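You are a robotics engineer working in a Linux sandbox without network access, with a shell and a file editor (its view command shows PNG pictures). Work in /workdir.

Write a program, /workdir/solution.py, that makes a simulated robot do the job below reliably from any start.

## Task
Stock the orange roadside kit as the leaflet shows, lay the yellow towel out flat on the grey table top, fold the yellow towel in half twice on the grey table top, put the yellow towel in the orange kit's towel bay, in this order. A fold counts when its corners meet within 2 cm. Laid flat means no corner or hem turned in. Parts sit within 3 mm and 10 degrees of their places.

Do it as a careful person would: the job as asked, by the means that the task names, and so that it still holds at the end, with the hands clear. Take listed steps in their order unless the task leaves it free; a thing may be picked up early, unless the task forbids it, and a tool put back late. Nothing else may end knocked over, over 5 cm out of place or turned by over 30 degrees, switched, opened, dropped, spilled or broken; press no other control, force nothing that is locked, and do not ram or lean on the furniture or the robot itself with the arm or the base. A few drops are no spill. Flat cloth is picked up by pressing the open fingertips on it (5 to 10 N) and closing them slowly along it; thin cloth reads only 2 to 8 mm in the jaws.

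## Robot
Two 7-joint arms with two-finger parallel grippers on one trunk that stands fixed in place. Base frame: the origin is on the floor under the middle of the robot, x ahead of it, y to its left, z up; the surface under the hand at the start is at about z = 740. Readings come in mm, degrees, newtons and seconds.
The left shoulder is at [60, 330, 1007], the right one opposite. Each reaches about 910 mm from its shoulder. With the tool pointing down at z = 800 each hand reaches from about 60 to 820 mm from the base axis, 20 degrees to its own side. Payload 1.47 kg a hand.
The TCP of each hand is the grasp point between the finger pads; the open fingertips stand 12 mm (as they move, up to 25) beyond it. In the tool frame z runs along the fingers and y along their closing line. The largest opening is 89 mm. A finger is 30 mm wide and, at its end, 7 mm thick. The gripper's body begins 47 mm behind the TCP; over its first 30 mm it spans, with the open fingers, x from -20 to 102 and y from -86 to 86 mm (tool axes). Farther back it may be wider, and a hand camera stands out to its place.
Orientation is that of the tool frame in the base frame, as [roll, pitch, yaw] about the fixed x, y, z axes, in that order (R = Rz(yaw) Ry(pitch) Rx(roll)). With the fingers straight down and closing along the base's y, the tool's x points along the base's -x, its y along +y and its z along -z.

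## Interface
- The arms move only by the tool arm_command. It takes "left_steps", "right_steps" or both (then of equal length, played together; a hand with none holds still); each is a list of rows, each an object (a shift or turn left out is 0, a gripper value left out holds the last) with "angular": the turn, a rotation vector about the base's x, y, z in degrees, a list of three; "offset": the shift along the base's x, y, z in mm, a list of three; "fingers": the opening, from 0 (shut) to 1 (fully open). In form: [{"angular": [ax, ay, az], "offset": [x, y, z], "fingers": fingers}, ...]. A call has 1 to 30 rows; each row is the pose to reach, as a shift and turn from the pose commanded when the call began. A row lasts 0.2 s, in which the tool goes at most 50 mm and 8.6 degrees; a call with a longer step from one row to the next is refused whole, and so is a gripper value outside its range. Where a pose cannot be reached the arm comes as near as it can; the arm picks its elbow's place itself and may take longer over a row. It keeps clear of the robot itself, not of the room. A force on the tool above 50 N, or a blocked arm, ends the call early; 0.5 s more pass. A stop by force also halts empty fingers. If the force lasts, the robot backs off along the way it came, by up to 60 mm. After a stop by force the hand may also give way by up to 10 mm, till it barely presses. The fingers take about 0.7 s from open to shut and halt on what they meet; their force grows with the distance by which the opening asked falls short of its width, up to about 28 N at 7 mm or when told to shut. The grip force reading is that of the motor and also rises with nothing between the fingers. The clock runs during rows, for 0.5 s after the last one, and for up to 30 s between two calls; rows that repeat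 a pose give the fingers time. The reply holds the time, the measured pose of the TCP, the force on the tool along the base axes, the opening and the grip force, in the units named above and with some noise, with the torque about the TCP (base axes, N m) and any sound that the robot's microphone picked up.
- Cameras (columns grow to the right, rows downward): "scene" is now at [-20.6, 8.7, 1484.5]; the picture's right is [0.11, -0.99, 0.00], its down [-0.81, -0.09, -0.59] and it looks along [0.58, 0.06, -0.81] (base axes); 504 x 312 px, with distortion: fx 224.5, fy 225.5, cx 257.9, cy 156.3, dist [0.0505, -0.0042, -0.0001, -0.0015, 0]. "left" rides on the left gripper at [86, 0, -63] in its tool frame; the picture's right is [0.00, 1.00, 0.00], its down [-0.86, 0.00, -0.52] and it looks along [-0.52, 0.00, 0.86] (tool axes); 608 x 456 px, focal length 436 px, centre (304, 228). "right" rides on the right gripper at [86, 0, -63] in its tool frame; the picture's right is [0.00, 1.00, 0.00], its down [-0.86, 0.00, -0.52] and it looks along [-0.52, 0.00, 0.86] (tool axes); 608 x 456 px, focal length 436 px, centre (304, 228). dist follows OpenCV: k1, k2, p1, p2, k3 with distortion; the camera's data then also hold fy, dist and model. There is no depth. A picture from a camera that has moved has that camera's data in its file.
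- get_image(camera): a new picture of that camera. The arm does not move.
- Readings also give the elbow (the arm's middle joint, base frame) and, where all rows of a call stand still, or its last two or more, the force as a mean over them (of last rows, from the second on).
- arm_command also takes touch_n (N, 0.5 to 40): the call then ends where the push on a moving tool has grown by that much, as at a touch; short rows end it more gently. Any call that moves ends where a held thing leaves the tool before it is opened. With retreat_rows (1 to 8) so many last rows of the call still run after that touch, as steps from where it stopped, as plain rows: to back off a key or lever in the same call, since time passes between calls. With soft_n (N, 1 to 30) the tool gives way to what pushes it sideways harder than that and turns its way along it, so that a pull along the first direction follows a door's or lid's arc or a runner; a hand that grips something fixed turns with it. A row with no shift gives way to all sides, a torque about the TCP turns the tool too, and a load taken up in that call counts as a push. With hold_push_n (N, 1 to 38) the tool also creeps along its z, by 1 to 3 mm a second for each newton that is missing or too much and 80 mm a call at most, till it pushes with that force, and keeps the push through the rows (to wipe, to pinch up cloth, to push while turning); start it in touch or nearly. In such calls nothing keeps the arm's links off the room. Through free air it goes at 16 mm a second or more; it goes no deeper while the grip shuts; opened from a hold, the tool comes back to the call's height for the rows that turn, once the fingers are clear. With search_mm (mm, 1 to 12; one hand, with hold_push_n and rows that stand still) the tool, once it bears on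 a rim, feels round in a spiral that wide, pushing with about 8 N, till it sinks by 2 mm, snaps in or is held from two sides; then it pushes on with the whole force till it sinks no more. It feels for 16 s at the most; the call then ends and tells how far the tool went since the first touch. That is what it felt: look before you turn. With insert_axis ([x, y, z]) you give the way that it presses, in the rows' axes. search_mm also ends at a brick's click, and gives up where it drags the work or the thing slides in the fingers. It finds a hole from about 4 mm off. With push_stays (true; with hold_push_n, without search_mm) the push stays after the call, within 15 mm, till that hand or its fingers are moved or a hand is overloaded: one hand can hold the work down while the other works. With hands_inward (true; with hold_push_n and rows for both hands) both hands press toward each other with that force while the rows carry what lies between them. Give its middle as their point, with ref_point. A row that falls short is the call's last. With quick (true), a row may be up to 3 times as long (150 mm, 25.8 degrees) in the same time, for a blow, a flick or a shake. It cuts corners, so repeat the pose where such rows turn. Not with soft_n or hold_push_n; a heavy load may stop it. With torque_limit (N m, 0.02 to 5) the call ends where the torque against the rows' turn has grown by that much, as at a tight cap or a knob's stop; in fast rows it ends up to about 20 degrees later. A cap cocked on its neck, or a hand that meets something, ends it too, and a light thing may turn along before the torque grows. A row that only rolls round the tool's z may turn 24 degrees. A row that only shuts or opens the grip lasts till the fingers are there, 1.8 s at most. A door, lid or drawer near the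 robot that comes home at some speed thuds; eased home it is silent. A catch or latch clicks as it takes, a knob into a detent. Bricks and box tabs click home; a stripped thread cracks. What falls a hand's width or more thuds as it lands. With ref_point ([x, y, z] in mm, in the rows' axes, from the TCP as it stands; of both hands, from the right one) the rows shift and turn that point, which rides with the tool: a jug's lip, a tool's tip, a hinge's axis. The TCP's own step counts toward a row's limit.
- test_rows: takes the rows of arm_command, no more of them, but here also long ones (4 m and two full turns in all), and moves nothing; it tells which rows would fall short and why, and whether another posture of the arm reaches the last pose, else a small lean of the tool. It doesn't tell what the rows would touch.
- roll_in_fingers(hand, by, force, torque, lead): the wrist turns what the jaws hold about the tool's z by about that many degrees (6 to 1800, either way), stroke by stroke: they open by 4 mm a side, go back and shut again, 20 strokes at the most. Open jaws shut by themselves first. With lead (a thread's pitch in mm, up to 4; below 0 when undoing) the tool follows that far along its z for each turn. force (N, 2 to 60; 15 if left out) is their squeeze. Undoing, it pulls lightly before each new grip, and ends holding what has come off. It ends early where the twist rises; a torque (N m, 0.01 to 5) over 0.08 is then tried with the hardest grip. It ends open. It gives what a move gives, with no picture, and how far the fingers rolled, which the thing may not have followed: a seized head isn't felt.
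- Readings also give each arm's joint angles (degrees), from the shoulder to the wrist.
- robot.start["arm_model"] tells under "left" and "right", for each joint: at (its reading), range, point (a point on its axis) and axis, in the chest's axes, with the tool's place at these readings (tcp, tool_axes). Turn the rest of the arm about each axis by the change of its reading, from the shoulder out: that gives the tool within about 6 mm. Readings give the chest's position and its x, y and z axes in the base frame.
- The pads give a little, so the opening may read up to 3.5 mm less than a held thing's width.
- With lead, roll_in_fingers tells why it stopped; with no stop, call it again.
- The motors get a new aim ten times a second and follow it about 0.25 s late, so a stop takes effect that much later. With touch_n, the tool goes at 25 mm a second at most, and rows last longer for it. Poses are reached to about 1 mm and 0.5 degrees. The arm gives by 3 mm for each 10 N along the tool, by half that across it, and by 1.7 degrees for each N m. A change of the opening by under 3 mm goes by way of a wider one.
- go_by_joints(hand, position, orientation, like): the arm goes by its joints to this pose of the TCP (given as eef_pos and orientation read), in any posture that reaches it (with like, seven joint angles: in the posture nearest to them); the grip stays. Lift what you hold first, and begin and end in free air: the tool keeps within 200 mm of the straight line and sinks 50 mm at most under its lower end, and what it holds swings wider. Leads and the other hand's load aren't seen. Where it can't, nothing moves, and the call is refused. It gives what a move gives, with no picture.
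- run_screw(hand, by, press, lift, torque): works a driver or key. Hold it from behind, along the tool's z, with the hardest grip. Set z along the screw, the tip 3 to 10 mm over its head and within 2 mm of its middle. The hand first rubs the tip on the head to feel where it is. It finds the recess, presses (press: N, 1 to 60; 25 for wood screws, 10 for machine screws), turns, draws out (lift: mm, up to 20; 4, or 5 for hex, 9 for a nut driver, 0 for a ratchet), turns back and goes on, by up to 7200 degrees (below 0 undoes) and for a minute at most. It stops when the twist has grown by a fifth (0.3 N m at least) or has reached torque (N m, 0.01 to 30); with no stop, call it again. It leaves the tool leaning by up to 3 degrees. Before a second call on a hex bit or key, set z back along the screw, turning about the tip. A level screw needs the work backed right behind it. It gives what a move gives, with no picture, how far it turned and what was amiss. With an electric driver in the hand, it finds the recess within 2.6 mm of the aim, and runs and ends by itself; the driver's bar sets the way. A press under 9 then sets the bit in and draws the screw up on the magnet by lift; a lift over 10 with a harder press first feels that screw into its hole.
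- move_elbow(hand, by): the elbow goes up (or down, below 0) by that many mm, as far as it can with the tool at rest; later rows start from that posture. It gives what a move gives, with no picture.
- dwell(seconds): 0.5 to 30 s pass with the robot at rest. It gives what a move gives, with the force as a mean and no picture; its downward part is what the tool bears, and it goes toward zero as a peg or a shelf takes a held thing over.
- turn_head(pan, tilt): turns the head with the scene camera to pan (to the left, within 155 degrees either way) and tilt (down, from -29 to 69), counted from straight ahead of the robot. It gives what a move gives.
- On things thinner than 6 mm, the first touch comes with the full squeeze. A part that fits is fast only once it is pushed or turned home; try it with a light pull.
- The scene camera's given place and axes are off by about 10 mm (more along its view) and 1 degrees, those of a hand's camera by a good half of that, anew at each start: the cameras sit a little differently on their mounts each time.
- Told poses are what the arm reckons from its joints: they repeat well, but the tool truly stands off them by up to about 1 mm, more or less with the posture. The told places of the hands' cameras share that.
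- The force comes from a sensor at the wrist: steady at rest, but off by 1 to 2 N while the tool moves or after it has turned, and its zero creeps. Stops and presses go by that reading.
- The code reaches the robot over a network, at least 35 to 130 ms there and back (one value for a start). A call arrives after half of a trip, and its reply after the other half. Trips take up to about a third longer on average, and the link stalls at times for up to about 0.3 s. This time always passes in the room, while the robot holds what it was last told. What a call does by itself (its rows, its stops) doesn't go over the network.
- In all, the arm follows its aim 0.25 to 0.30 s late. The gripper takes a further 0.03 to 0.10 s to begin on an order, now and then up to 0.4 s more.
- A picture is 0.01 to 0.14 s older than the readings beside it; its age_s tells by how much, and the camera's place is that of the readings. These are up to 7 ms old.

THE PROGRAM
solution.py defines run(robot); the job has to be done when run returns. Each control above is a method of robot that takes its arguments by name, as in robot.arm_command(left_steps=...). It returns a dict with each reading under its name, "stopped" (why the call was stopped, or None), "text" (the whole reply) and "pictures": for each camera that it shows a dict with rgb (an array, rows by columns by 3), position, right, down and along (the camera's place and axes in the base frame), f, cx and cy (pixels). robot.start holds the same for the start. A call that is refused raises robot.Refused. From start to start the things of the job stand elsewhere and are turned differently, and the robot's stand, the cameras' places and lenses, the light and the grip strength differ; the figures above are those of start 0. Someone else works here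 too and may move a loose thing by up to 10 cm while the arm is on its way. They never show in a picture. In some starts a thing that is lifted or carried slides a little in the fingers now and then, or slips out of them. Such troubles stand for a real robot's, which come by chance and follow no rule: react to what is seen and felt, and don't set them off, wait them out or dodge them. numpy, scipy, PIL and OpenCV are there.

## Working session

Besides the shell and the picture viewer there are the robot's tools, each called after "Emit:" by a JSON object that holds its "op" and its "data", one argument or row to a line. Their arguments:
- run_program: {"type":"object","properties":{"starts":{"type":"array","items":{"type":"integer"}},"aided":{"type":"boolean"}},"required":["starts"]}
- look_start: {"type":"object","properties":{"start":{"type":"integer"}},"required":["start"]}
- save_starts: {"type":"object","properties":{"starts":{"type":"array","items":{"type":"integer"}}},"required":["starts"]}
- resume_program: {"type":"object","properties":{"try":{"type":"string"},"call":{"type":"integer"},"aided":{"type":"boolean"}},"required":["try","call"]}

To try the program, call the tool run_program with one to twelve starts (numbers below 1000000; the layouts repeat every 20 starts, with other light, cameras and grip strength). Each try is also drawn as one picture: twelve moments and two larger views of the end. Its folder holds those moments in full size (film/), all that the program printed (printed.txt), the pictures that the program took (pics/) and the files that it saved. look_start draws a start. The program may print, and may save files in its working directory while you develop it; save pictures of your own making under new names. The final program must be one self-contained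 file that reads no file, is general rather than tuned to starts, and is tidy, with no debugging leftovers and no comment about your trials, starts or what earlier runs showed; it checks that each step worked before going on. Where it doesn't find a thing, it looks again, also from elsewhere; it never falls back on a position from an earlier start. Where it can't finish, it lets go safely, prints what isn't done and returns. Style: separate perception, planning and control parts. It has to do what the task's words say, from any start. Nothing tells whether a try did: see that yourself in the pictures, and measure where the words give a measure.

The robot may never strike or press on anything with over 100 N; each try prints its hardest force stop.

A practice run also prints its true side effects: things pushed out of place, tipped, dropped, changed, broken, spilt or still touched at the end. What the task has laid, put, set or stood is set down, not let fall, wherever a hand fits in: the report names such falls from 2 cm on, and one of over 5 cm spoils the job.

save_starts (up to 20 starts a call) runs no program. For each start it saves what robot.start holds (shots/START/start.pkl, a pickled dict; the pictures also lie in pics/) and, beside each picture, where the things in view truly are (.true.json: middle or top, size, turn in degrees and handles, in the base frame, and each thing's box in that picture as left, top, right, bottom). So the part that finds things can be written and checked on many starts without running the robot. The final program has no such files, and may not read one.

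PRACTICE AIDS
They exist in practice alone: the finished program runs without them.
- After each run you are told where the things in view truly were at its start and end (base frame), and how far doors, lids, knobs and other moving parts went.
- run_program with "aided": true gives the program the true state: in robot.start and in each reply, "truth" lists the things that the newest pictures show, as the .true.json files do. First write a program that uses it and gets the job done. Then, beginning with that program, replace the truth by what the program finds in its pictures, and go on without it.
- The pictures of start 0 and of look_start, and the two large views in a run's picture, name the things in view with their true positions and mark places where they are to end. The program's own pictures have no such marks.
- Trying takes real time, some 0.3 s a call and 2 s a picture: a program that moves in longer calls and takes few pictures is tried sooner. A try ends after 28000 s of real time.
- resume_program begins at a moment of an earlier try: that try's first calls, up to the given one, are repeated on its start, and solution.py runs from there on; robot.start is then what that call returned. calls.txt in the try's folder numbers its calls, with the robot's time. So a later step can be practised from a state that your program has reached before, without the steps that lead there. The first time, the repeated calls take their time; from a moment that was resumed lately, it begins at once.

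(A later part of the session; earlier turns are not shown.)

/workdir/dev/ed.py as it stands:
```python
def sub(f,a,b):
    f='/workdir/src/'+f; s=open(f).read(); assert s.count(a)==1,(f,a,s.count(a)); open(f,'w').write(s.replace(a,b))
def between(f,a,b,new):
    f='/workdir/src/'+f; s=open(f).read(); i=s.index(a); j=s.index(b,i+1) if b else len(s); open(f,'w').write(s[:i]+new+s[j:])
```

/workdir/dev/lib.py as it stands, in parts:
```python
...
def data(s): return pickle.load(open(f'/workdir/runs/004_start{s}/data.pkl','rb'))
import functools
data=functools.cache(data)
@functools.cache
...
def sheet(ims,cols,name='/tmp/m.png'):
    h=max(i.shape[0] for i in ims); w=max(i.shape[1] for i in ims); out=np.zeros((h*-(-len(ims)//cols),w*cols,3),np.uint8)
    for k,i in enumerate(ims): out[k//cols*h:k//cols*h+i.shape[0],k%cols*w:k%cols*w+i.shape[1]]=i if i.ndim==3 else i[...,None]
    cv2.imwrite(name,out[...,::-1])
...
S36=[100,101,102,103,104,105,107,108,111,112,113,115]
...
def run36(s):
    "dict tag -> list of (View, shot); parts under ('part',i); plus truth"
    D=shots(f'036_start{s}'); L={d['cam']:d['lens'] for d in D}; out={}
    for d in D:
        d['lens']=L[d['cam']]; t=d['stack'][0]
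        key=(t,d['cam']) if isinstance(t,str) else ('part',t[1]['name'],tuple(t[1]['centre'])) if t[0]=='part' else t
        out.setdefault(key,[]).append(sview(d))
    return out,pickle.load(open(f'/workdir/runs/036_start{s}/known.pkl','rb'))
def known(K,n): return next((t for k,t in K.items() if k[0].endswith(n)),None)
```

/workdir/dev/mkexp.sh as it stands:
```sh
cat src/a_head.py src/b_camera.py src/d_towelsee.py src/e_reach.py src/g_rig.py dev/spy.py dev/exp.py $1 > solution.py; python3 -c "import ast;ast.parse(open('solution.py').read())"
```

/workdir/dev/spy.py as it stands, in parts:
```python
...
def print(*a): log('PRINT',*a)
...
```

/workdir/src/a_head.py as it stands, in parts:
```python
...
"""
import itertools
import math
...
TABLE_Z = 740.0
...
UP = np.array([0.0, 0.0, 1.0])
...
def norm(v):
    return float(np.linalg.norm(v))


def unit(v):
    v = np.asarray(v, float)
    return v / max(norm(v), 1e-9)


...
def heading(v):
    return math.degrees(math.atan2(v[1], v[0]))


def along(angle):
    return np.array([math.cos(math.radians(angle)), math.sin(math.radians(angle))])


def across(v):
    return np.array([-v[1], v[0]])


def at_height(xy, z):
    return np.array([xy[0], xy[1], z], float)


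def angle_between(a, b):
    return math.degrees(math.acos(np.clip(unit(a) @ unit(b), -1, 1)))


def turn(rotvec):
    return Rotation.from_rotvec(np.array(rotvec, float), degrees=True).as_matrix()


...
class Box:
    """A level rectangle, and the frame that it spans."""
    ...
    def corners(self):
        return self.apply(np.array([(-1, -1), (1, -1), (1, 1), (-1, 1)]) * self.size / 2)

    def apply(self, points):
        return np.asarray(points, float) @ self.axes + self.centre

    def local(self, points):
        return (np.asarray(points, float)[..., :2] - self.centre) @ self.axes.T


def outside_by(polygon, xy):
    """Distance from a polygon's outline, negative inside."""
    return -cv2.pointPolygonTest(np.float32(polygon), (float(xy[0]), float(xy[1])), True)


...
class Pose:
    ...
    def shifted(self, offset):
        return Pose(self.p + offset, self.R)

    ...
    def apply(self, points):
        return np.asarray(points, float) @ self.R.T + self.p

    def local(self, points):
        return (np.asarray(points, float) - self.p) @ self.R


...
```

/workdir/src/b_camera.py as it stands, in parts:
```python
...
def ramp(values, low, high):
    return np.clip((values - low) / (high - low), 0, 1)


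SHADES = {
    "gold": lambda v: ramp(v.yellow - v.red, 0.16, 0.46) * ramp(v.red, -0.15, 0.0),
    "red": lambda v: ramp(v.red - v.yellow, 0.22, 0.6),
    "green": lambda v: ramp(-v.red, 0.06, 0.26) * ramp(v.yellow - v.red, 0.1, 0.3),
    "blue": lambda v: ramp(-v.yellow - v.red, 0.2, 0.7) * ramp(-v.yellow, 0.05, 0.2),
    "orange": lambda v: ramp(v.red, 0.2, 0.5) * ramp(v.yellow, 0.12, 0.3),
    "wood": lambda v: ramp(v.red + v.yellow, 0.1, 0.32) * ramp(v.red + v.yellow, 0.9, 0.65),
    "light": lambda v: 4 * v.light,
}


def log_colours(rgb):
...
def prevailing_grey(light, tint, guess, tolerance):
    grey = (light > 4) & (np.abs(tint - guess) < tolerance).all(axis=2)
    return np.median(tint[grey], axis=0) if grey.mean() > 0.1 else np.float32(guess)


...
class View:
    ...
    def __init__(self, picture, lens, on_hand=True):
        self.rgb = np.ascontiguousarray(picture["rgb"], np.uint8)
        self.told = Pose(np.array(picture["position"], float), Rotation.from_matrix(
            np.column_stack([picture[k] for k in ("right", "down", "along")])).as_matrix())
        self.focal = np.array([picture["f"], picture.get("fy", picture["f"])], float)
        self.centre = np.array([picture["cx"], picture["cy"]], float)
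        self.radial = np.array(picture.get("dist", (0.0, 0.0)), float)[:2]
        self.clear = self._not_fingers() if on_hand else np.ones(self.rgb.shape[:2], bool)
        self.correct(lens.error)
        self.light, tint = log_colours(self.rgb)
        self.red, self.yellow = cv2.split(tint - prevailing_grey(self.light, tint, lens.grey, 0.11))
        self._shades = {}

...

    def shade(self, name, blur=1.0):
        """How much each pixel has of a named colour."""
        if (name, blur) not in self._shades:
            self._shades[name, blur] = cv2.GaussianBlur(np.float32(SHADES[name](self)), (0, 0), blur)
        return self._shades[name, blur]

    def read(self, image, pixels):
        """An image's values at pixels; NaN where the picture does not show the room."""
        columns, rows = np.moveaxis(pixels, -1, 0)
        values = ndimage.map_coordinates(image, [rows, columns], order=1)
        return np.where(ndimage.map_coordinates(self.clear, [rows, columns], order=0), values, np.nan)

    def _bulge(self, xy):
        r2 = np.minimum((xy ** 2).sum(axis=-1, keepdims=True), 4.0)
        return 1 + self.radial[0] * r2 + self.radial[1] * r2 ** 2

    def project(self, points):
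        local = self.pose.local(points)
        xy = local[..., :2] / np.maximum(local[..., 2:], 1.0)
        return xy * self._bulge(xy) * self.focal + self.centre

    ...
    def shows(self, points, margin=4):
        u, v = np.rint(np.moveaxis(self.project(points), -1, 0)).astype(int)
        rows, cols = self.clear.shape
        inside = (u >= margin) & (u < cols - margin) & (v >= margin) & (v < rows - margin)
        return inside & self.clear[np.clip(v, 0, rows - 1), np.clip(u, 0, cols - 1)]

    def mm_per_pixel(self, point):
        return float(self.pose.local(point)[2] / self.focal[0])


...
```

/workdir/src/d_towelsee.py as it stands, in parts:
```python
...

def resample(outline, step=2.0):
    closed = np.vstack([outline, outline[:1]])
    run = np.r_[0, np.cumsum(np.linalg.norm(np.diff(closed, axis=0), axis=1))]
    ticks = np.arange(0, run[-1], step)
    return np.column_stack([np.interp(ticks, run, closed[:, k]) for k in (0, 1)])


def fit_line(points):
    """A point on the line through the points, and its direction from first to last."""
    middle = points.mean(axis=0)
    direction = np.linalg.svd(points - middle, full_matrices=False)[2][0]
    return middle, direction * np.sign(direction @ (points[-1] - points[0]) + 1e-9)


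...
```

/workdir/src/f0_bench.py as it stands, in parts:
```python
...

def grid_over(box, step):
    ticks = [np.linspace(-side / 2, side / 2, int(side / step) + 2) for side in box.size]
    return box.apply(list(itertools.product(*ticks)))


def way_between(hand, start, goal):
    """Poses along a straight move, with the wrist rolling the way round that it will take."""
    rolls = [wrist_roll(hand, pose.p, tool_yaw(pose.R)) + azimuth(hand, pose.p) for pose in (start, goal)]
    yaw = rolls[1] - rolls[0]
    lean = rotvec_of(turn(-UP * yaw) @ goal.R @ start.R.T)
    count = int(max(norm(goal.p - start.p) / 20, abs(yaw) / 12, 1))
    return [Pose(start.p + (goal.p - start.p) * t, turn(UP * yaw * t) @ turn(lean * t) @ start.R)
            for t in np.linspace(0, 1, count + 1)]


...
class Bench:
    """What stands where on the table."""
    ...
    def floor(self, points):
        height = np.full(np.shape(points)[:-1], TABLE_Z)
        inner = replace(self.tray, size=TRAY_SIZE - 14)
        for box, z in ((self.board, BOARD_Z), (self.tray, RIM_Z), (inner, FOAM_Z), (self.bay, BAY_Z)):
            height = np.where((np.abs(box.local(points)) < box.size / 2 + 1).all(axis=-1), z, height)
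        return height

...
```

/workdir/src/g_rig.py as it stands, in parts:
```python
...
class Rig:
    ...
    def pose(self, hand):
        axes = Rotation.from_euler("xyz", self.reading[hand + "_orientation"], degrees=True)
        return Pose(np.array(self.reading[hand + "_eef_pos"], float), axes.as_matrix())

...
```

View /tmp/m.png

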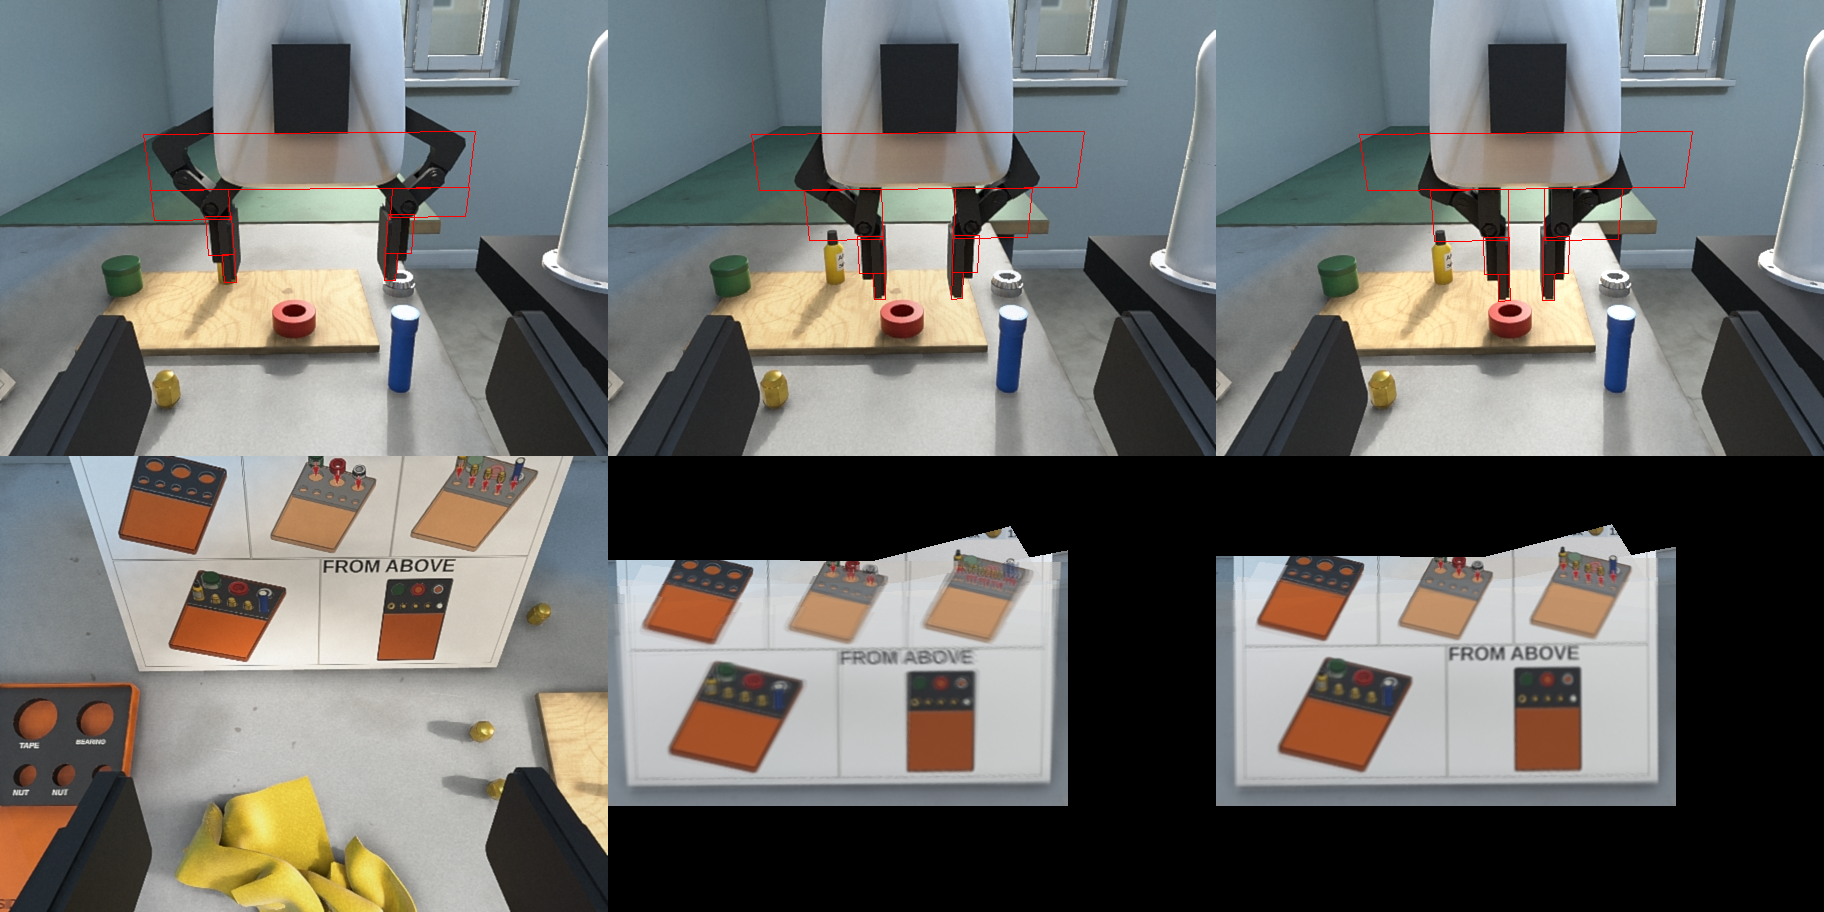

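```bash
cd /workdir && python3 - <<'E'
exec(open('/workdir/dev/ed.py').read())
between('f0_bench.py','    finger = [','    return np.array(finger','''    finger = [((-15, half, tip - 18), (15, half + 7, tip)), ((-15, half, tip - 42), (15, half + 15, tip - 18)),
              ((-18, half, -47), (18, half + 28, tip - 42))]
    mirrored = [((x0, -y1, z0), (x1, -y0, z1)) for (x0, y0, z0), (x1, y1, z1) in finger]
    links = 57 + opening / 3
    body = [((-20, -links, -92), (20, links, tip - 62)), ((-62, -57, -170), (55, 57, -77)),
            ((55, -22, -77), (102, 22, -47)), ((55, -22, -108), (120, 22, -60)), ((-55, -55, -310), (55, 55, -170))]
''')
E
cat > src/c1_scene.py <<'E'
# =============================================================================
# Perception: the tray, the board and the leaflet
# =============================================================================

BAY_Z, BOARD_Z, FOAM_Z, RIM_Z = TABLE_Z + np.array([4.0, 9.0, 15.0, 20.0])
TRAY_SIZE, BAY_SIZE, BOARD_SIZE = np.array([(336.0, 216.0), (196.0, 204.0), (300.0, 170.0)])
BAY_MIDDLE, FOAM_MIDDLE = np.array([(-65.0, 0.0), (100.0, 0.0)])
LEAFLET_SIZE, LEAFLET_SLOPE = np.array([305.0, 420.0]), 60.0
LEAFLET_PICTURES = (((194, 174), (159, 189), (146, 116), (182, 101)), ((88, 141), (33, 167), (15, 80), (70, 54)),
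                    ((77, -69), (16, -69), (16, -135), (77, -135)))


@dataclass(frozen=True)
class Hole:
    """A pocket in the tray's foam: the part that belongs there, and its place in the tray's frame."""
    name: str
    place: tuple
    radius: float


# In the leaflet's order: the three large parts, then the five small ones.
HOLES = (Hole("bearing", (125, -60), 20.5), Hole("tape roll", (125, 0), 24), Hole("grease pot", (125, 60), 21.2),
         Hole("wheel nut", (61, -40), 11.7), Hole("wheel nut", (61, 0), 11.7), Hole("wheel nut", (61, 40), 11.7),
         Hole("paste bottle", (61, 80), 13), Hole("penlight", (61, -80), 10.5))


@dataclass(frozen=True)
class Pattern:
    """Points on the borders of a thing's patches of one colour, each with a neighbour just inside the patch."""
    shade: str
    pairs: np.ndarray


def resample(outline, step=2.0):
    closed = np.vstack([outline, outline[:1]])
    run = np.r_[0, np.cumsum(np.linalg.norm(np.diff(closed, axis=0), axis=1))]
    ticks = np.linspace(0, run[-1], max(int(run[-1] / step), 4), endpoint=False)
    return np.column_stack([np.interp(ticks, run, closed[:, k]) for k in (0, 1)])


def inward_normals(outline):
    """For an outline that runs counterclockwise."""
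    normals = across((np.roll(outline, -1, axis=0) - np.roll(outline, 1, axis=0)).T).T
    return normals / (np.linalg.norm(normals, axis=1, keepdims=True) + 1e-9)


def circle(radius, count=32):
    angles = np.linspace(0, 2 * math.pi, count, endpoint=False)
    return radius * np.column_stack([np.cos(angles), np.sin(angles)])


def border(polygon, step, z, slope=0.0):
    points = resample(np.array(polygon, float), step)
    x, y = np.array([points, points + inward_normals(points)]).T
    return np.array([x * along(slope)[0], y, z + x * along(slope)[1]]).T


TRAY_RIM = Pattern("orange", np.hstack([border(Box(np.zeros(2), 0, TRAY_SIZE).corners, 14, RIM_Z),
                                        border(Box(FOAM_MIDDLE, 0, np.array([128.0, 206.0])).corners[::-1], 14, FOAM_Z)]))
TRAY_HOLES = Pattern("orange", np.hstack([border(circle(hole.radius) + hole.place, 4, z)
                                          for hole in HOLES for z in (BAY_Z, FOAM_Z)]))
BOARD = Pattern("wood", border(Box(np.zeros(2), 0, BOARD_SIZE).corners, 10, BOARD_Z))
LEAFLET = Pattern("orange", np.hstack([border(picture, 8, TABLE_Z + 2, LEAFLET_SLOPE) for picture in LEAFLET_PICTURES]))


def contrast(view, shade, pixels, inward, blur):
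    """How much more of a shade lies just inside border pixels than just outside; NaN where that is unseen."""
    image, step = view.shade(shade, blur), 1.5 * blur * inward
    return view.read(image, pixels + step) - view.read(image, pixels - step)


def support(contrasts):
    """The mean contrast along borders, of which the unseen stretches count a little against it."""
    seen = np.isfinite(contrasts).mean(axis=-1)
    return np.nan_to_num(contrasts).mean(axis=-1) / (0.8 * seen + 0.2)


def climb(score, start, steps):
    """The local top of a score, and its height."""
    simplex = np.vstack([np.zeros(len(steps)), np.eye(len(steps))])
    top = optimize.minimize(lambda x: -score(start + x * steps), simplex[0], method="Nelder-Mead",
                            options={"initial_simplex": simplex, "xatol": 0.05, "fatol": 1e-3, "maxfev": 250})
    return start + top.x * steps, -top.fun


def pattern_support(pattern, views, centres, yaw, blur):
    """How well the views show a pattern at one or many centres."""
    shifts = np.insert(np.asarray(centres, float), 2, 0.0, axis=-1)[..., None, :]
    contrasts = []
    for view in views:
        pixels, inside = (view.project(points @ turn(UP * yaw).T + shifts) for points in pattern.pairs)
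        inward = (inside - pixels) / (np.linalg.norm(inside - pixels, axis=-1, keepdims=True) + 1e-9)
        contrasts.append(contrast(view, pattern.shade, pixels, inward, blur))
    return support(np.concatenate(contrasts, axis=-1))


def find_pattern(pattern, views, guess, reach, swing, least=0.15):
    """The pattern's box within `reach` mm and `swing` degrees of a guess, or None."""
    step = min(reach / 4, 14.0)
    blur = float(np.clip(round(0.6 * step / max(view.mm_per_pixel(at_height(guess.centre, TABLE_Z)) for view in views)), 2, 8))
    centres = grid_over(Box(guess.centre, 0, np.full(2, 2.0 * reach)), step)
    yaws = guess.yaw + np.linspace(-swing, swing, 2 * math.ceil(swing / 6) + 1)
    scores = np.array([pattern_support(pattern, views, centres, yaw, blur) for yaw in yaws])
    row, column = np.unravel_index(scores.argmax(), scores.shape)
    place = np.r_[centres[column], yaws[row]]
    for blur, steps in ((blur, (step / 2, step / 2, 2.0)), (1.0, (1.0, 1.0, 0.5))):
        place, score = climb(lambda x: pattern_support(pattern, views, x[:2], x[2], blur), place, np.array(steps))
    LAST[:] = [score]
    return Box(place[:2], place[2], guess.size) if score > least else None


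LAST = []
E
python3 - <<'E'
exec(open('/workdir/dev/ed.py').read())
between('d_towelsee.py','def resample','def fit_line','')
between('f0_bench.py','def grid_over','def way_between','')
sub('a_head.py','def outside_by','''def grid_over(box, step):
    ticks = [np.linspace(-side / 2, side / 2, 2 * round(side / step / 2) + 1) for side in box.size]
    return box.apply(list(itertools.product(*ticks)))


def outside_by''')
E
cat > /tmp/t.py <<'E'
exec(open('/workdir/dev/lib.py').read())
import time
np.set_printoptions(precision=2)
R=[]
for s in S36:
    V,K=run36(s); t0=time.time(); out=[]
    for n,pat,g,hv in (('tray',TRAY_RIM,(500,350),V['cal','left']),('board',BOARD,(480,-260),V['cal','right']+V['survey','right']),('leaflet',LEAFLET,(720,50),V['leaf','left'])):
        t=known(K,n); T=Box(np.array(t['centre'][:2]),t['yaw']+90); c=T.apply([-96.5*(n=='leaflet'),0])
        a=find_pattern(pat,V['scene','scene'],Box(np.array(g,float),0),330,30,0); sa=LAST[0]
        b=find_pattern(pat,hv,a,40,6,0); out.append(f'{n} {np.int32(a.centre-c)} {sa:.2f} > {(b.centre-c).round(1)} {b.yaw-T.yaw:.1f} {LAST[0]:.2f}')
        if n=='tray': h=find_pattern(TRAY_HOLES,hv,b,8,1,0); out.append(f'holes {(h.centre-c).round(1)} {h.yaw:.1f} {LAST[0]:.2f}'); tc=c
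    print(s,*out,round(time.time()-t0))
    def sc(x):
        P=Pattern('orange',np.hstack([np.array([np.c_[circle(r)+x[3*i:3*i+2],np.full(32,z)] for r in (x[3*i+2],x[3*i+2]-1)]) for i in range(len(x)//3) for z in (744+x[-2],755+x[-1])]))
        return pattern_support(P,V['cal','left'],tc,0,1.0)
    if s<108: R.append([climb(sc,np.array([*h.place,h.radius,0,0.]),np.ones(5))[0] for h in HOLES])
print(np.median(R,0),np.std(R,0).mean(0))
E
python3 /tmp/t.py
```

```text
100 tray [-19 -30] 0.40 > [ 0.5 -0. ] -0.0 0.42 holes [2.5 1.2] -0.6 0.11 board [-16 -17] 0.29 > [0.1 0.4] -0.4 0.59 leaflet [ -8 -24] 0.70 > [1.3 1.4] -0.3 0.59 3
101 tray [-22  15] 0.35 > [-0.4 -0.8] 0.0 0.53 holes [ 3.5 -0.8] -0.2 0.17 board [-24  36] 0.59 > [-1.1  0.5] -0.3 0.66 leaflet [-29  24] 0.65 > [ 0.3 -0.3] -0.2 0.67 3
102 tray [ -2 -24] 0.35 > [ 0.4 -0. ] 0.4 0.50 holes [3.4 0.9] -0.0 0.16 board [  2 -19] 0.69 > [ 0.7 -0.4] 0.2 0.57 leaflet [  8 -21] 0.68 > [ 1.6 -0.8] 0.1 0.62 3
103 tray [-5  4] 0.36 > [ 0.4 -1.2] 0.6 0.53 holes [ 3.6 -0.2] 0.2 0.17 board [-1 10] 0.67 > [-0.1 -0. ] 0.2 0.61 leaflet [ 2 10] 0.69 > [0.9 1.8] 0.2 0.63 3
104 tray [ 1 -4] 0.35 > [-0.  -0.3] 0.2 0.52 holes [2.8 1. ] -0.3 0.17 board [ 3 -5] 0.69 > [ 0.7 -0. ] 0.6 0.65 leaflet [11 -1] 0.70 > [0.6 2.1] -0.8 0.63 3
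105 tray [2 9] 0.31 > [-0.1 -0.7] 0.7 0.52 holes [3.1 0.1] 0.4 0.16 board [-9  8] 0.70 > [-0.6  1.9] 0.0 0.64 leaflet [3 4] 0.68 > [ 2.2 -0.1] 0.3 0.67 3
107 tray [-21  18] 0.36 > [-0.5 -1.2] 0.6 0.51 holes [ 3.  -1.1] 0.4 0.17 board [-5 25] 0.71 > [-1.4  1.4] 0.0 0.66 leaflet [-8 29] 0.70 > [2.3 0.9] -0.3 0.64 3
108 tray [-8 14] 0.35 > [ 0.9 -0.9] 0.3 0.52 holes [3.8 0.5] -0.1 0.16 board [-2 19] 0.66 > [ 0.8 -0. ] -0.5 0.47 leaflet [ 0 20] 0.67 > [1.8 1.1] 0.1 0.65 3
111 tray [-21 -11] 0.37 > [ 0.2 -0.1] 0.3 0.48 holes [3.3 0.2] 0.0 0.18 board [-22  -3] 0.67 > [ 0.  -0.3] 0.4 0.58 leaflet [-21  -7] 0.65 > [0.5 2.9] -0.3 0.65 3
112 tray [4 6] 0.34 > [ 0.3 -0. ] -0.0 0.50 holes [3.6 0.6] -0.5 0.16 board [2 5] 0.72 > [ 0.4 -0.7] -0.4 0.62 leaflet [18  7] 0.67 > [1.5 1.8] -0.8 0.60 3
113 tray [11  3] 0.36 > [0.8 0.1] -0.1 0.53 holes [3.8 1.9] -0.9 0.15 board [7 8] 0.68 > [ 1.5 -0.1] -0.4 0.60 leaflet [23  3] 0.65 > [1.4 0.4] -0.4 0.66 3
115 tray [ 7 11] 0.31 > [-0.4 -1.4] 0.9 0.51 holes [ 2.8 -0.9] 0.6 0.16 board [1 4] 0.67 > [ 0.3 -0. ] 0.0 0.62 leaflet [25  6] 0.65 > [-0.5  0.1] 0.8 0.64 3
[[128.7  -65.79  19.08   6.87  -4.03]
 [128.21   0.31  22.4    6.94  -4.09]
 [127.78  65.82  20.06   7.49  -2.67]
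 [ 66.32 -42.04  10.09   8.03  -2.95]
 [ 66.32  -0.87   9.74   7.39  -3.63]
 [ 66.99  39.51   9.4    8.52  -2.56]
 [ 66.16  81.49  10.22   8.31  -2.5 ]
 [ 66.84 -82.92   8.9    8.83  -2.16]] [0.61 0.9  0.47 0.86 0.84]
```

```bash
cd /workdir && python3 - <<'E'
exec(open('/workdir/dev/ed.py').read())
f='c1_scene.py'
sub(f,'    pairs: np.ndarray\n','    pairs: np.ndarray\n    depth: float = 0.0\n')
between(f,'TRAY_HOLES =','BOARD =','''TRAY_HOLES = Pattern("orange", np.hstack([border(circle(hole.radius) + hole.place, 3, FOAM_Z) for hole in HOLES]),
                     FOAM_Z - BAY_Z)
''')
sub(f,'''        contrasts.append(contrast(view, pattern''','''        if pattern.depth:
            sunk = view.project(pattern.pairs[0] @ turn(UP * yaw).T + shifts - UP * pattern.depth)
            pixels = np.where(((sunk - pixels) * inward).sum(axis=-1, keepdims=True) > 0, sunk, pixels)
        contrasts.append(contrast(view, pattern''')
between(f,'HOLES = (Hole','\n\n\n@dataclass(frozen=True)\nclass Pattern','''HOLES = (Hole("bearing", (128, -66), 20.5), Hole("tape roll", (128, 0), 24), Hole("grease pot", (128, 66), 21.5),
         Hole("wheel nut", (66, -42), 11.7), Hole("wheel nut", (66, -1), 11.7), Hole("wheel nut", (66, 40), 11.7),
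         Hole("paste bottle", (66, 82), 13), Hole("penlight", (66, -83), 10.5))''')
E
cat > /tmp/t.py <<'E'
exec(open('/workdir/dev/lib.py').read())
np.set_printoptions(precision=2)
R=[]
for s in S36:
    V,K=run36(s); tc=np.array(known(K,'tray')['centre'][:2]); hv=V['cal','left']
    h=find_pattern(TRAY_HOLES,hv,Box(tc+3,1),8,1,0); sc0=LAST[0]; one=[(find_pattern(TRAY_HOLES,[v],h,8,1,0).apply(FOAM_MIDDLE)-h.apply(FOAM_MIDDLE)).round(1) for v in hv]
    print(s,f'holes {(h.apply(FOAM_MIDDLE)-tc-FOAM_MIDDLE).round(1)} {h.yaw:.2f} {sc0:.2f}',*one)
    def sc(x):
        P=Pattern('orange',np.array([np.c_[circle(r)+x[:2],np.full(32,755+x[3])] for r in (x[2],x[2]-1)]),x[4])
        return pattern_support(P,hv,h.centre,h.yaw,1.0)
    if s<108: R.append([climb(sc,np.array([*k.place,k.radius,0,11.]),np.ones(5))[0] for k in HOLES])
print(np.median(R,0),np.std(R,0).mean(0))
E
python3 /tmp/t.py
```

```text
100 holes [-0.8  0.6] -0.05 0.25 [8.  0.7] [0.6 0.5] [-0.9 -0.5] [ 0.8 -1.8]
101 holes [-0.6 -0.2] -0.02 0.42 [ 0.7 -0.3] [0.1 0.5] [-0.4 -0.3] [ 0.5 -1.3]
102 holes [-0.3  1.1] 0.23 0.37 [ 0.7 -0.3] [0.3 0.5] [-0.7 -0.4] [ 0.7 -1.5]
103 holes [-0.1  0.4] 0.45 0.40 [ 0.6 -0.2] [0.1 0.6] [-0.7 -0.3] [ 0.7 -1.5]
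104 holes [-0.6  0.5] 0.12 0.41 [ 0.8 -0.1] [0.2 0.5] [-0.8 -0.3] [ 0.6 -1.1]
105 holes [-0.6  0.8] 0.50 0.40 [ 0.8 -0.2] [0.2 0.5] [-0.6 -0.4] [ 0.6 -1.5]
107 holes [-0.9  0.1] 0.51 0.41 [0.6 0. ] [0.2 0.5] [-0.6 -0.3] [ 0.6 -1.2]
108 holes [0.2 0.2] 0.22 0.37 [ 0.8 -0.1] [0.1 0.5] [-0.6 -0.4] [ 0.8 -1.4]
111 holes [-0.4  0.8] 0.16 0.40 [ 0.7 -0.1] [0.2 0.5] [-1.  -0.4] [ 0.6 -1.2]
112 holes [-0.   0.5] -0.23 0.38 [ 0.7 -0.3] [0.2 0.7] [-0.7 -0.4] [ 0.7 -1.4]
113 holes [0.4 0.4] -0.23 0.39 [ 0.8 -0. ] [0.1 0.5] [-0.3 -0.3] [ 0.6 -1.3]
115 holes [-0.9  0.8] 0.74 0.38 [ 0.8 -0.3] [0.3 0.5] [-0.9 -0.6] [ 0.6 -1.7]
[[128.9  -66.32  19.88   0.71   7.57]
 [128.78  -0.48  23.2   -0.05   6.25]
 [128.61  65.95  21.24  -0.71   6.66]
 [ 66.76 -42.53  11.08   0.01   6.4 ]
 [ 66.74  -1.42  10.92  -0.34   5.74]
 [ 66.61  39.59  10.74  -0.48   5.43]
 [ 66.62  81.78  11.64  -0.8    5.64]
 [ 66.71 -83.5    9.87  -0.07   6.11]] [0.17 0.14 0.09 0.41 0.37]
```

```bash
cd /workdir && cat > /tmp/t.py <<'E'
exec(open('/workdir/dev/lib.py').read())
ims=[]
for s in (100,101,107):
    V,K=run36(s); tc=np.array(known(K,'tray')['centre'][:2]); v=V['cal','left'][2]; c=v.project(at_height(tc+[100,20],755))
    for src in (v.rgb,np.uint8(255*v.shade('orange',0.3))[...,None].repeat(3,2)):
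        im=cv2.resize(cv2.getRectSubPix(src,(170,170),tuple(c)),None,fx=3,fy=3,interpolation=cv2.INTER_CUBIC)
        for p,r in(((128.8,-.5),24),((66.7,39.6),11.7)):
            for z,col in((755,(0,255,0)),(744,(0,0,255))):
                for q in v.project(np.c_[circle(r)+tc+p,np.full(32,z)]): cv2.circle(im,np.int32((q-c)*3+255).tolist(),1,col,-1)
        ims.append(im)
sheet(ims[::2]+ims[1::2],3)
E
python3 /tmp/t.py
```

```text
(no output)
```

View /tmp/m.png

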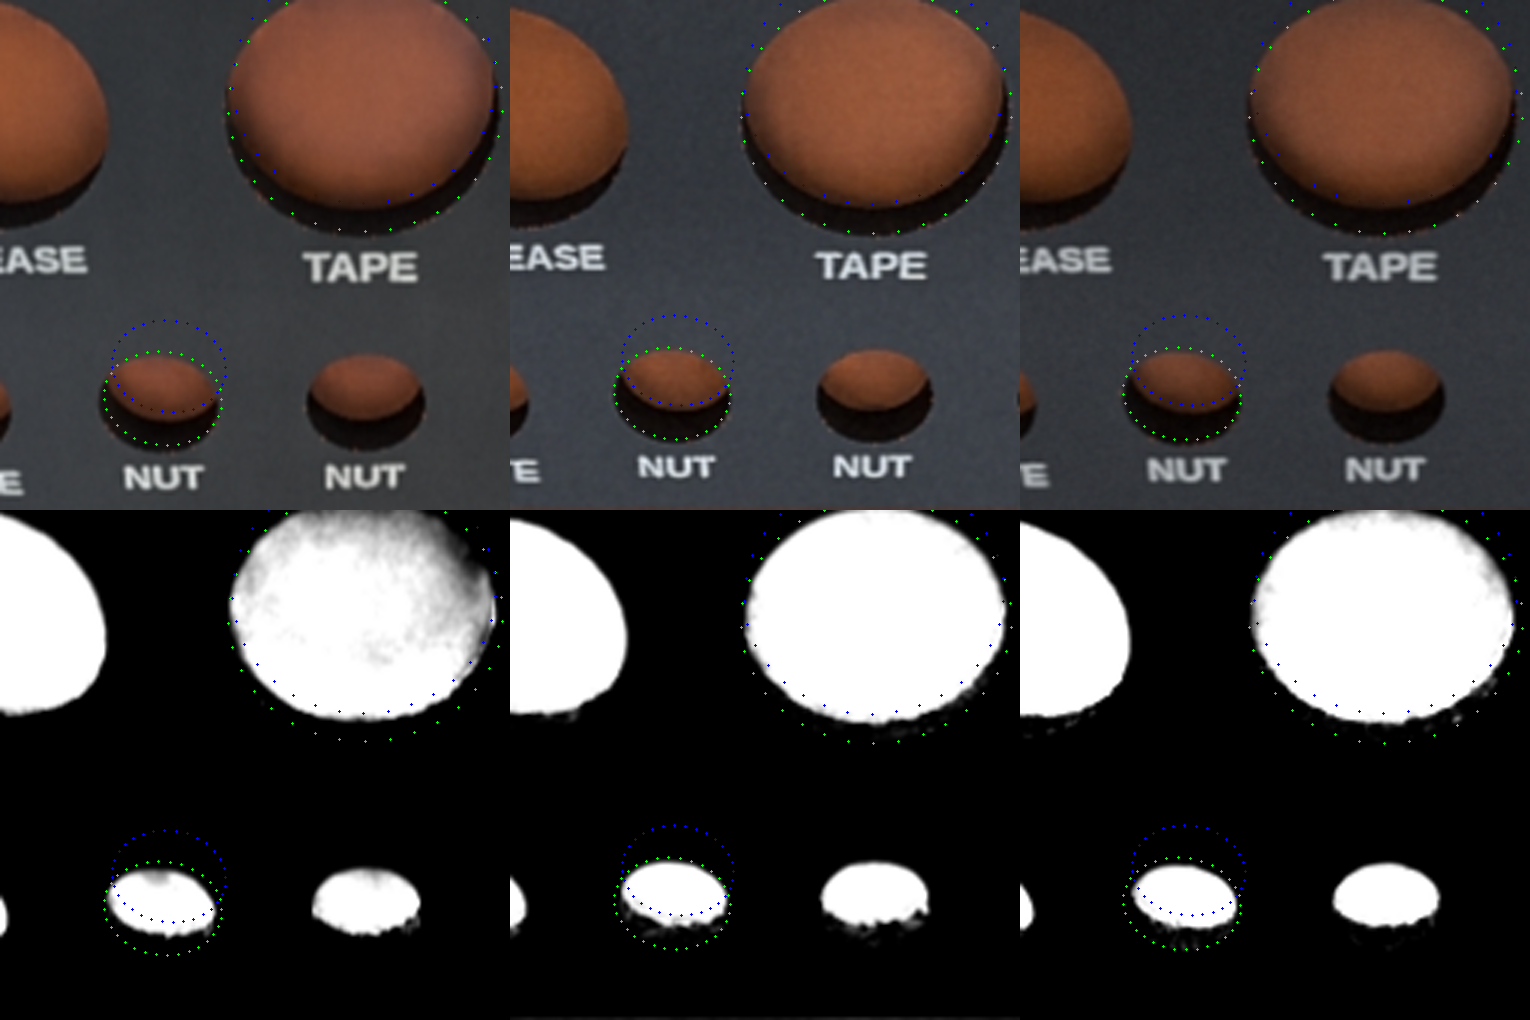

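```bash
cd /workdir && python3 - <<'E'
exec(open('/workdir/dev/ed.py').read())
sub('b_camera.py','''    "orange": lambda v: ramp(v.red, 0.2, 0.5) * ramp(v.yellow, 0.12, 0.3),
''','''    "orange": lambda v: ramp(v.red, 0.2, 0.5) * ramp(v.yellow, 0.0, 0.25),
    "warm": lambda v: ramp((v.rgb[..., 0] * np.exp(-v.grey[0]) - v.rgb[..., 1]) * ramp(v.yellow - v.red, 0.4, 0.2), 0, 60),
''')
sub('b_camera.py','''        self.red, self.yellow = cv2.split(tint - prevailing_grey(self.light, tint, lens.grey, 0.11))
''','''        self.grey = prevailing_grey(self.light, tint, lens.grey, 0.11)
        self.red, self.yellow = cv2.split(tint - self.grey)
''')
sub('c1_scene.py','TRAY_HOLES = Pattern("orange"','TRAY_HOLES = Pattern("warm"')
E
cat > /tmp/t.py <<'E'
exec(open('/workdir/dev/lib.py').read())
np.set_printoptions(precision=2)
R=[]
for s in S36[:7]:
    V,K=run36(s); tc=np.array(known(K,'tray')['centre'][:2]); hv=V['cal','left']
    h=find_pattern(TRAY_HOLES,hv,Box(tc+3,1),8,1,0); sc0=LAST[0]; one=[(find_pattern(TRAY_HOLES,[v],h,8,1,0).apply(FOAM_MIDDLE)-h.apply(FOAM_MIDDLE)).round(1) for v in hv]
    print(s,f'holes {(h.apply(FOAM_MIDDLE)-tc-FOAM_MIDDLE).round(1)} {h.yaw:.2f} {sc0:.2f}',*one)
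    def sc(x):
        P=Pattern('warm',np.array([np.c_[circle(r)+x[:2],np.full(32,755+x[3])] for r in (x[2],x[2]-1)]),x[4])
        return pattern_support(P,hv,h.centre,h.yaw,1.0)
    if s<108: R.append([climb(sc,np.array([*k.place,k.radius,0,11.]),np.ones(5))[0] for k in HOLES])
print(np.median(R,0),np.std(R,0).mean(0))
E
python3 /tmp/t.py
```

```text
100 holes [0.2 0.2] -0.11 0.38 [0.4 0. ] [-0.   0.3] [-0.4 -0.2] [ 0.3 -0.3]
101 holes [ 0.1 -0.5] 0.01 0.44 [0.2 0. ] [-0.2  0.1] [-0.1  0. ] [ 0.1 -0.1]
102 holes [0.5 0.8] 0.32 0.41 [0.3 0. ] [-0.   0.1] [-0.3  0. ] [ 0.2 -0.2]
103 holes [0.7 0.1] 0.53 0.42 [0.3 0. ] [-0.2  0.2] [-0.1 -0. ] [ 0.1 -0.3]
104 holes [0.2 0.2] 0.11 0.46 [0.4 0. ] [-0.1  0.1] [-0.2  0. ] [ 0.1 -0.2]
105 holes [0.2 0.5] 0.55 0.43 [0.2 0.1] [-0.2  0. ] [-0.  0.] [ 0.1 -0.2]
107 holes [-0.1 -0.1] 0.55 0.37 [0.1 0.1] [-0.2  0. ] [-0.1  0. ] [ 0.  -0.2]
[[128.11 -66.04  20.45   0.38  10.3 ]
 [128.1   -0.01  23.9    0.52  10.77]
 [127.99  66.08  21.91   0.35  10.34]
 [ 66.08 -42.07  11.56  -0.42   8.79]
 [ 66.05  -1.07  11.52  -0.14   8.7 ]
 [ 66.11  39.92  11.52  -0.09   8.9 ]
 [ 66.11  81.94  12.56  -0.08   9.23]
 [ 66.1  -83.16  10.51  -0.53   8.68]] [0.09 0.11 0.08 0.35 0.33]
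```

```bash
cd /workdir && python3 - <<'E'
exec(open('/workdir/dev/ed.py').read())
between('c1_scene.py','HOLES = (Hole','\n\n\n@dataclass(frozen=True)\nclass Pattern','''HOLES = (Hole("bearing", (128, -66), 20.5), Hole("tape roll", (128, 0), 24), Hole("grease pot", (128, 66), 22),
         Hole("wheel nut", (66, -42), 12), Hole("wheel nut", (66, -1), 12), Hole("wheel nut", (66, 40), 12),
         Hole("paste bottle", (66, 82), 13), Hole("penlight", (66, -83), 11))''')
between('b_camera.py','    def shade(self','    def _bulge','''    def shade(self, name, pixels, blur=1.0):
        """How much of a named shade the pixels have; NaN where the picture does not show the room."""
        if (name, blur) not in self._shades:
            image = cv2.GaussianBlur(np.float32(SHADES[name](self)), (0, 0), blur)
            self._shades[name, blur] = np.where(self.clear, image, np.nan)
        return cv2.remap(self._shades[name, blur], np.array(pixels, np.float32, ndmin=3), None, cv2.INTER_LINEAR,
                         borderValue=math.nan).reshape(np.shape(pixels)[:-1])

''')
sub('c1_scene.py','''    image, step = view.shade(shade, blur), 1.5 * blur * inward
    return view.read(image, pixels + step) - view.read(image, pixels - step)
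''','''    step = 1.5 * blur * inward
    return view.shade(shade, pixels + step, blur) - view.shade(shade, pixels - step, blur)
''')
E
cat > src/c2_parts.py <<'E'
# =============================================================================
# Perception: the parts
# =============================================================================

@dataclass(frozen=True)
class Kind:
    """A round part: convex pieces as a shade with (height, radius) rings, and where the fingertips take it."""
    height: float
    pieces: tuple
    width: float
    grip_height: float

    @property
    def rings(self):
        return np.array([ring for _, *rings in self.pieces for ring in rings], float)


KINDS = {
    "paste bottle": Kind(68, (("gold", (0, 12), (46, 12), (52, 7.5)), ("light", (53, 7), (68, 6))), 24, 26),
    "penlight": Kind(76, (("blue", (0, 10), (56, 10)), ("blue", (59, 11.5), (76, 11.5)), ("light", (76, 9.8))), 23, 44),
    "grease pot": Kind(37, (("green", (0, 21), (28, 22), (37, 22)),), 44, 15),
    "tape roll": Kind(19, (("red", (0, 23), (19, 23)), ("light", (0, 12.5)), ("light", (19, 12.5))), 46, 6),
    "wheel nut": Kind(31, (("gold", (0, 7.5), (5, 10.5), (22, 10.5), (27, 7.5), (30, 4), (31, 0.5)),), 19, 8),
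    "bearing": Kind(20, (("light", (0, 19.5), (4, 19.5), (20, 17)), ("light", (20, 17)), ("light", (20, 10)),
                         ("light", (0, 19.5)), ("light", (0, 10))), 37, 5),
}


@dataclass(frozen=True, eq=False)
class Part:
    """A part with its middle, the direction from its foot to its top, and how well the pictures show it."""
    name: str
    centre: np.ndarray
    axis: np.ndarray
    score: float = 0.0

    @property
    def kind(self):
        return KINDS[self.name]

    @property
    def tilt(self):
        return angle_between(self.axis, UP)

    @property
    def frame(self):
        """Its origin is the middle of the foot, its z the axis, and its y is level."""
        return Pose(self.centre - self.axis * self.kind.height / 2,
                    turn(UP * heading(self.axis)) @ turn([0, self.tilt, 0]))

    def surface(self):
        return self.frame.apply(surface_of(self.kind))


@functools.cache
def ring_points(rings, count=24):
    return np.vstack([np.insert(circle(radius, count), 2, height, axis=1) for height, radius in rings])


@functools.cache
def surface_of(kind):
    radius = kind.rings[:, 1].max()
    return ring_points(tuple((height, radius) for height in np.linspace(0, kind.height, int(kind.height / 8) + 2)), 16)


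def resting_height(kind, axis):
    """How high a part's middle is over the lowest of its points."""
    heights, radii = kind.rings.T
    return (radii * math.hypot(*axis[:2]) - (heights - kind.height / 2) * axis[2]).max()


def part_support(part, views, blur, shifts=np.zeros(3)):
    """How well the views show a part's outlines, at its place or at many places near it."""
    frame, contrasts = part.frame, []
    for view in views:
        moved = (view.project(part.centre + shifts) - view.project(part.centre))[..., None, :]
        for shade, *rings in part.kind.pieces:
            if len(rings) == 1 and (frame.local(view.pose.p)[2] > rings[0][0]) != (rings[0][0] > 0):
                continue
            hull = cv2.convexHull(np.float32(view.project(frame.apply(ring_points(tuple(rings))))))[:, 0]
            outline = resample(hull, count=40 if len(rings) > 1 else 20)
            values = contrast(view, shade, outline + moved, inward_normals(outline), blur)
            contrasts.append(np.tanh(np.abs(values)) * 0.8 if shade == "light" else values)
    return support(np.concatenate(contrasts, axis=-1))


def refine(part, views, blurs=(2.0, 1.0), upright=False):
    """The nearby pose that fits the views best; an `upright` part is only shifted."""
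    def varied(x):
        return replace(part, centre=part.centre + x[:3], axis=UP if upright else unit(part.frame.R @ [x[3], x[4], 1]))

    for blur in blurs:
        steps = blur * np.array([0.8, 0.8, 0.8, 0.06, 0.06][:3 if upright else 5])
        best, score = climb(lambda x: part_support(varied(x), views, blur) - 1e-4 * x[2] ** 2, 0 * steps, steps)
        part = replace(varied(best), score=float(score))
    return part


def rough_fits(name, views, places, floor):
    """For each way that a part can rest, its best place among some that lie close together."""
    lying = [at_height(along(way), 0) for way in range(0, 360, 20)]
    for axis, doubt in zip([UP, -UP] + lying, [0.0, 0.05] + [0.02] * len(lying)):
        centres = np.column_stack([places, floor(places) + resting_height(KINDS[name], axis)])
        middle = Part(name, centres.mean(axis=0), axis)
        scores = part_support(middle, views, 2.0, centres - middle.centre)
        yield Part(name, centres[scores.argmax()], axis, scores.max() - doubt)


def likely_places(name, views, places, floor):
    """Those of the places at which the views have the part's colour, or for a grey part some sharp shading."""
    kind = KINDS[name]
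    points = np.column_stack([places, floor(places) + min(kind.height / 2, 16)])
    shade = kind.pieces[0][0].replace("light", "busy")
    values = np.array([view.shade(shade, view.project(points), round(8 / view.mm_per_pixel(points.mean(axis=0))))
                       for view in views])
    return places[np.nansum(values, axis=0) > 0.2 * np.isfinite(values).sum(axis=0)]


def fit_part(name, views, near, floor, reach=30.0):
    """The part that the views show within reach of a place, or None."""
    views = [view for view in views if view.shows(at_height(near, TABLE_Z), -int(reach))]
    places = grid_over(Box(np.asarray(near)[:2], 0, np.full(2, 2 * reach)), 3)
    places = likely_places(name, views, places, floor) if len(views) > 1 else ()
    if not len(places):
        return None
    fits = sorted(rough_fits(name, views, places, floor), key=lambda part: -part.score)
    fits = [refine(part, views) for part in fits[:3] if part.score > max(fits[0].score - 0.08, 0.2)]
    if not fits:
        return None
    part = max(fits, key=lambda part: part.score - 0.02 * part.tilt / 90)
    return refine(part, views, (1.0,), upright=True) if part.tilt < 7 else part


E
python3 - <<'E'
exec(open('/workdir/dev/ed.py').read())
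sub('a_head.py','import itertools','import functools\nimport itertools')
sub('c1_scene.py','def resample(outline, step=2.0):','def resample(outline, step=2.0, count=None):')
sub('c1_scene.py','max(int(run[-1] / step), 4)','count or max(int(run[-1] / step), 4)')
sub('b_camera.py','''    "light": lambda v: 4 * v.light,
''','''    "light": lambda v: 4 * v.light,
    "busy": lambda v: (ramp(ndimage.gaussian_gradient_magnitude(v.light, 1.0), 0.015, 0.04)
                       * ramp(np.hypot(v.red, v.yellow), 0.5, 0.3)),
''')
E
cat > dev/tp.py <<'E'
exec(open('/workdir/dev/lib.py').read())
import time
NAME=lambda n:next(k for k in KINDS if k.split()[-1] in n)
def bench36(K):
    g=lambda n:(lambda t:Box(np.array(t['centre'][:2]),t['yaw']+90))(known(K,n)); l=g('leaflet')
    return Bench(replace(g('tray'),size=TRAY_SIZE),replace(g('board'),size=BOARD_SIZE),Box(l.apply([-96.5,0]),l.yaw))
if len(sys.argv)>1:
  OUT={}
  for s in S36:
    V,K=run36(s); B=bench36(K); o=[]; t0=time.time()
    for k,vs in V.items():
        if k[0]!='part' or len(vs)<2: continue
        t=next(t for t in K.values() if t['name']==k[1] and tuple(t['centre'])==k[2]); c=np.array(k[2])
        p=fit_part(NAME(k[1]),vs,c+[7,-5,0],B.floor); OUT[s,k]=p and (p.name,p.centre,p.axis,t)
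        o.append(k[1].split()[-1][:3]+(' NONE' if not p else f" {p.score:.2f}"+(f" e{np.int32(np.rint(p.centre-c))}" if norm(p.centre-c)>1.8 else '')+(f" t{p.tilt:.0f}/{t['tilt']}" if p.tilt>1 or t['tilt'] else '')))
    print(s,' | '.join(o),round(time.time()-t0))
  pickle.dump(OUT,open('/tmp/fits.pkl','wb'))
E
python3 dev/tp.py 1
```

```text
100 pot 0.56 | rol 0.64 | bea 0.55 | bot 0.62 | nut 0.49 | nut 0.48 | pen 0.41 2
101 pot 0.40 | rol 0.69 | bea 0.52 | bot 0.62 | nut 0.38 | nut 0.41 | nut NONE | pen 0.28 2
102 pot 0.48 | rol 0.61 | bea 0.55 | bot 0.61 | nut 0.40 | nut 0.57 | nut 0.60 | pen 0.39 2
103 pot 0.48 | rol 0.68 | bea 0.41 e[ 3 -2 -8] t12/16 | bot 0.61 | nut 0.39 | nut 0.39 | nut 0.51 e[ 0  2 -1] t76/93 | pen NONE 2
104 pot 0.63 | rol 0.68 | bea 0.59 | bot 0.64 | nut 0.44 | nut 0.58 | nut 0.58 | pen 0.37 2
105 pot 0.33 | rol 0.66 t19/20 | bea 0.52 e[-1  2  0] | bot 0.58 | nut 0.48 e[ 0  2 -1] t84/93 | nut 0.41 | nut 0.55 e[-1  1  1] | pen 0.37 e[-1  2  1] 2
107 rol 0.71 t16/15 | bea 0.55 | bot 0.66 | nut 0.62 | nut 0.43 | nut 0.42 e[-1  1  0] | pen 0.38 2
108 pot 0.41 | rol 0.54 | bea 0.52 | bot 0.53 | nut 0.46 t93/93 | nut 0.37 | nut 0.34 | pen 0.39 2
111 pot 0.48 | rol 0.53 | bea 0.48 | bot 0.50 t90/90 | nut 0.38 | nut 0.45 | nut 0.53 | pen 0.37 2
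112 pot 0.63 e[ 1 -1 -1] | rol 0.70 t24/23 | bea 0.58 | bot 0.65 e[ 0 -2  0] | nut 0.44 | nut 0.44 | nut 0.58 t87/93 | pen 0.30 2
113 pot 0.55 | rol 0.68 | bea 0.50 | bot 0.58 t88/90 | nut 0.37 t9/0 | nut 0.38 | nut 0.46 | pen 0.37 2
115 rol 0.61 | bea 0.52 | nut 0.57 | nut 0.53 e[ 2  1 -1] t77/93 | pen 0.30 | bot 0.65 | nut 0.40 2
```

```bash
cd /workdir && cat >> dev/lib.py <<'E'
def part_tile(v,c,p=None,shade=None,half=42,n=170):
    h=half/v.mm_per_pixel(c); u=v.project(c); g=np.dstack(np.meshgrid(*[np.linspace(-h,h,n)]*2))+u
    im=cv2.remap(v.rgb,np.float32(g),None,cv2.INTER_CUBIC) if not shade else np.uint8(255*np.nan_to_num(v.shade(shade,g,0.3),nan=.5))[...,None].repeat(3,2)
    for sh,*r in p.kind.pieces if p else []:
        H=cv2.convexHull(np.float32(v.project(p.frame.apply(ring_points(tuple(r))))))[:,0]
        for q in resample(H,count=30): cv2.circle(im,np.int32(np.rint((q-u+h)/(2*h)*(n-1))).tolist(),0,(255,0,255),-1)
    return im
E
cat > /tmp/t.py <<'E'
import sys; sys.argv=sys.argv[:1]
exec(open('/workdir/dev/tp.py').read())
F=pickle.load(open('/tmp/fits.pkl','rb')); ims=[]
for s,n,i in((101,'nut',2),(103,'pen',0),(105,'pot',0),(108,'nut',2),(103,'bear',0),(103,'nut',2),(115,'nut',1)):
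    k=[k for k in F if k[0]==s and n in k[1][1]][i]; vs=run36(s)[0][k[1]]; p=F[k] and Part(*F[k][:3]); c=np.array(k[1][2]); sh=KINDS[NAME(k[1][1])].pieces[0][0].replace('light','busy')
    vs=(vs*2)[:3]; half=24 if n=='nut' else 40
    ims+=[part_tile(v,c,p,half=half) for v in vs]+[part_tile(v,c,p,sh,half=half) for v in vs]
sheet(ims,6)
E
python3 /tmp/t.py
```

```text
(no output)
```

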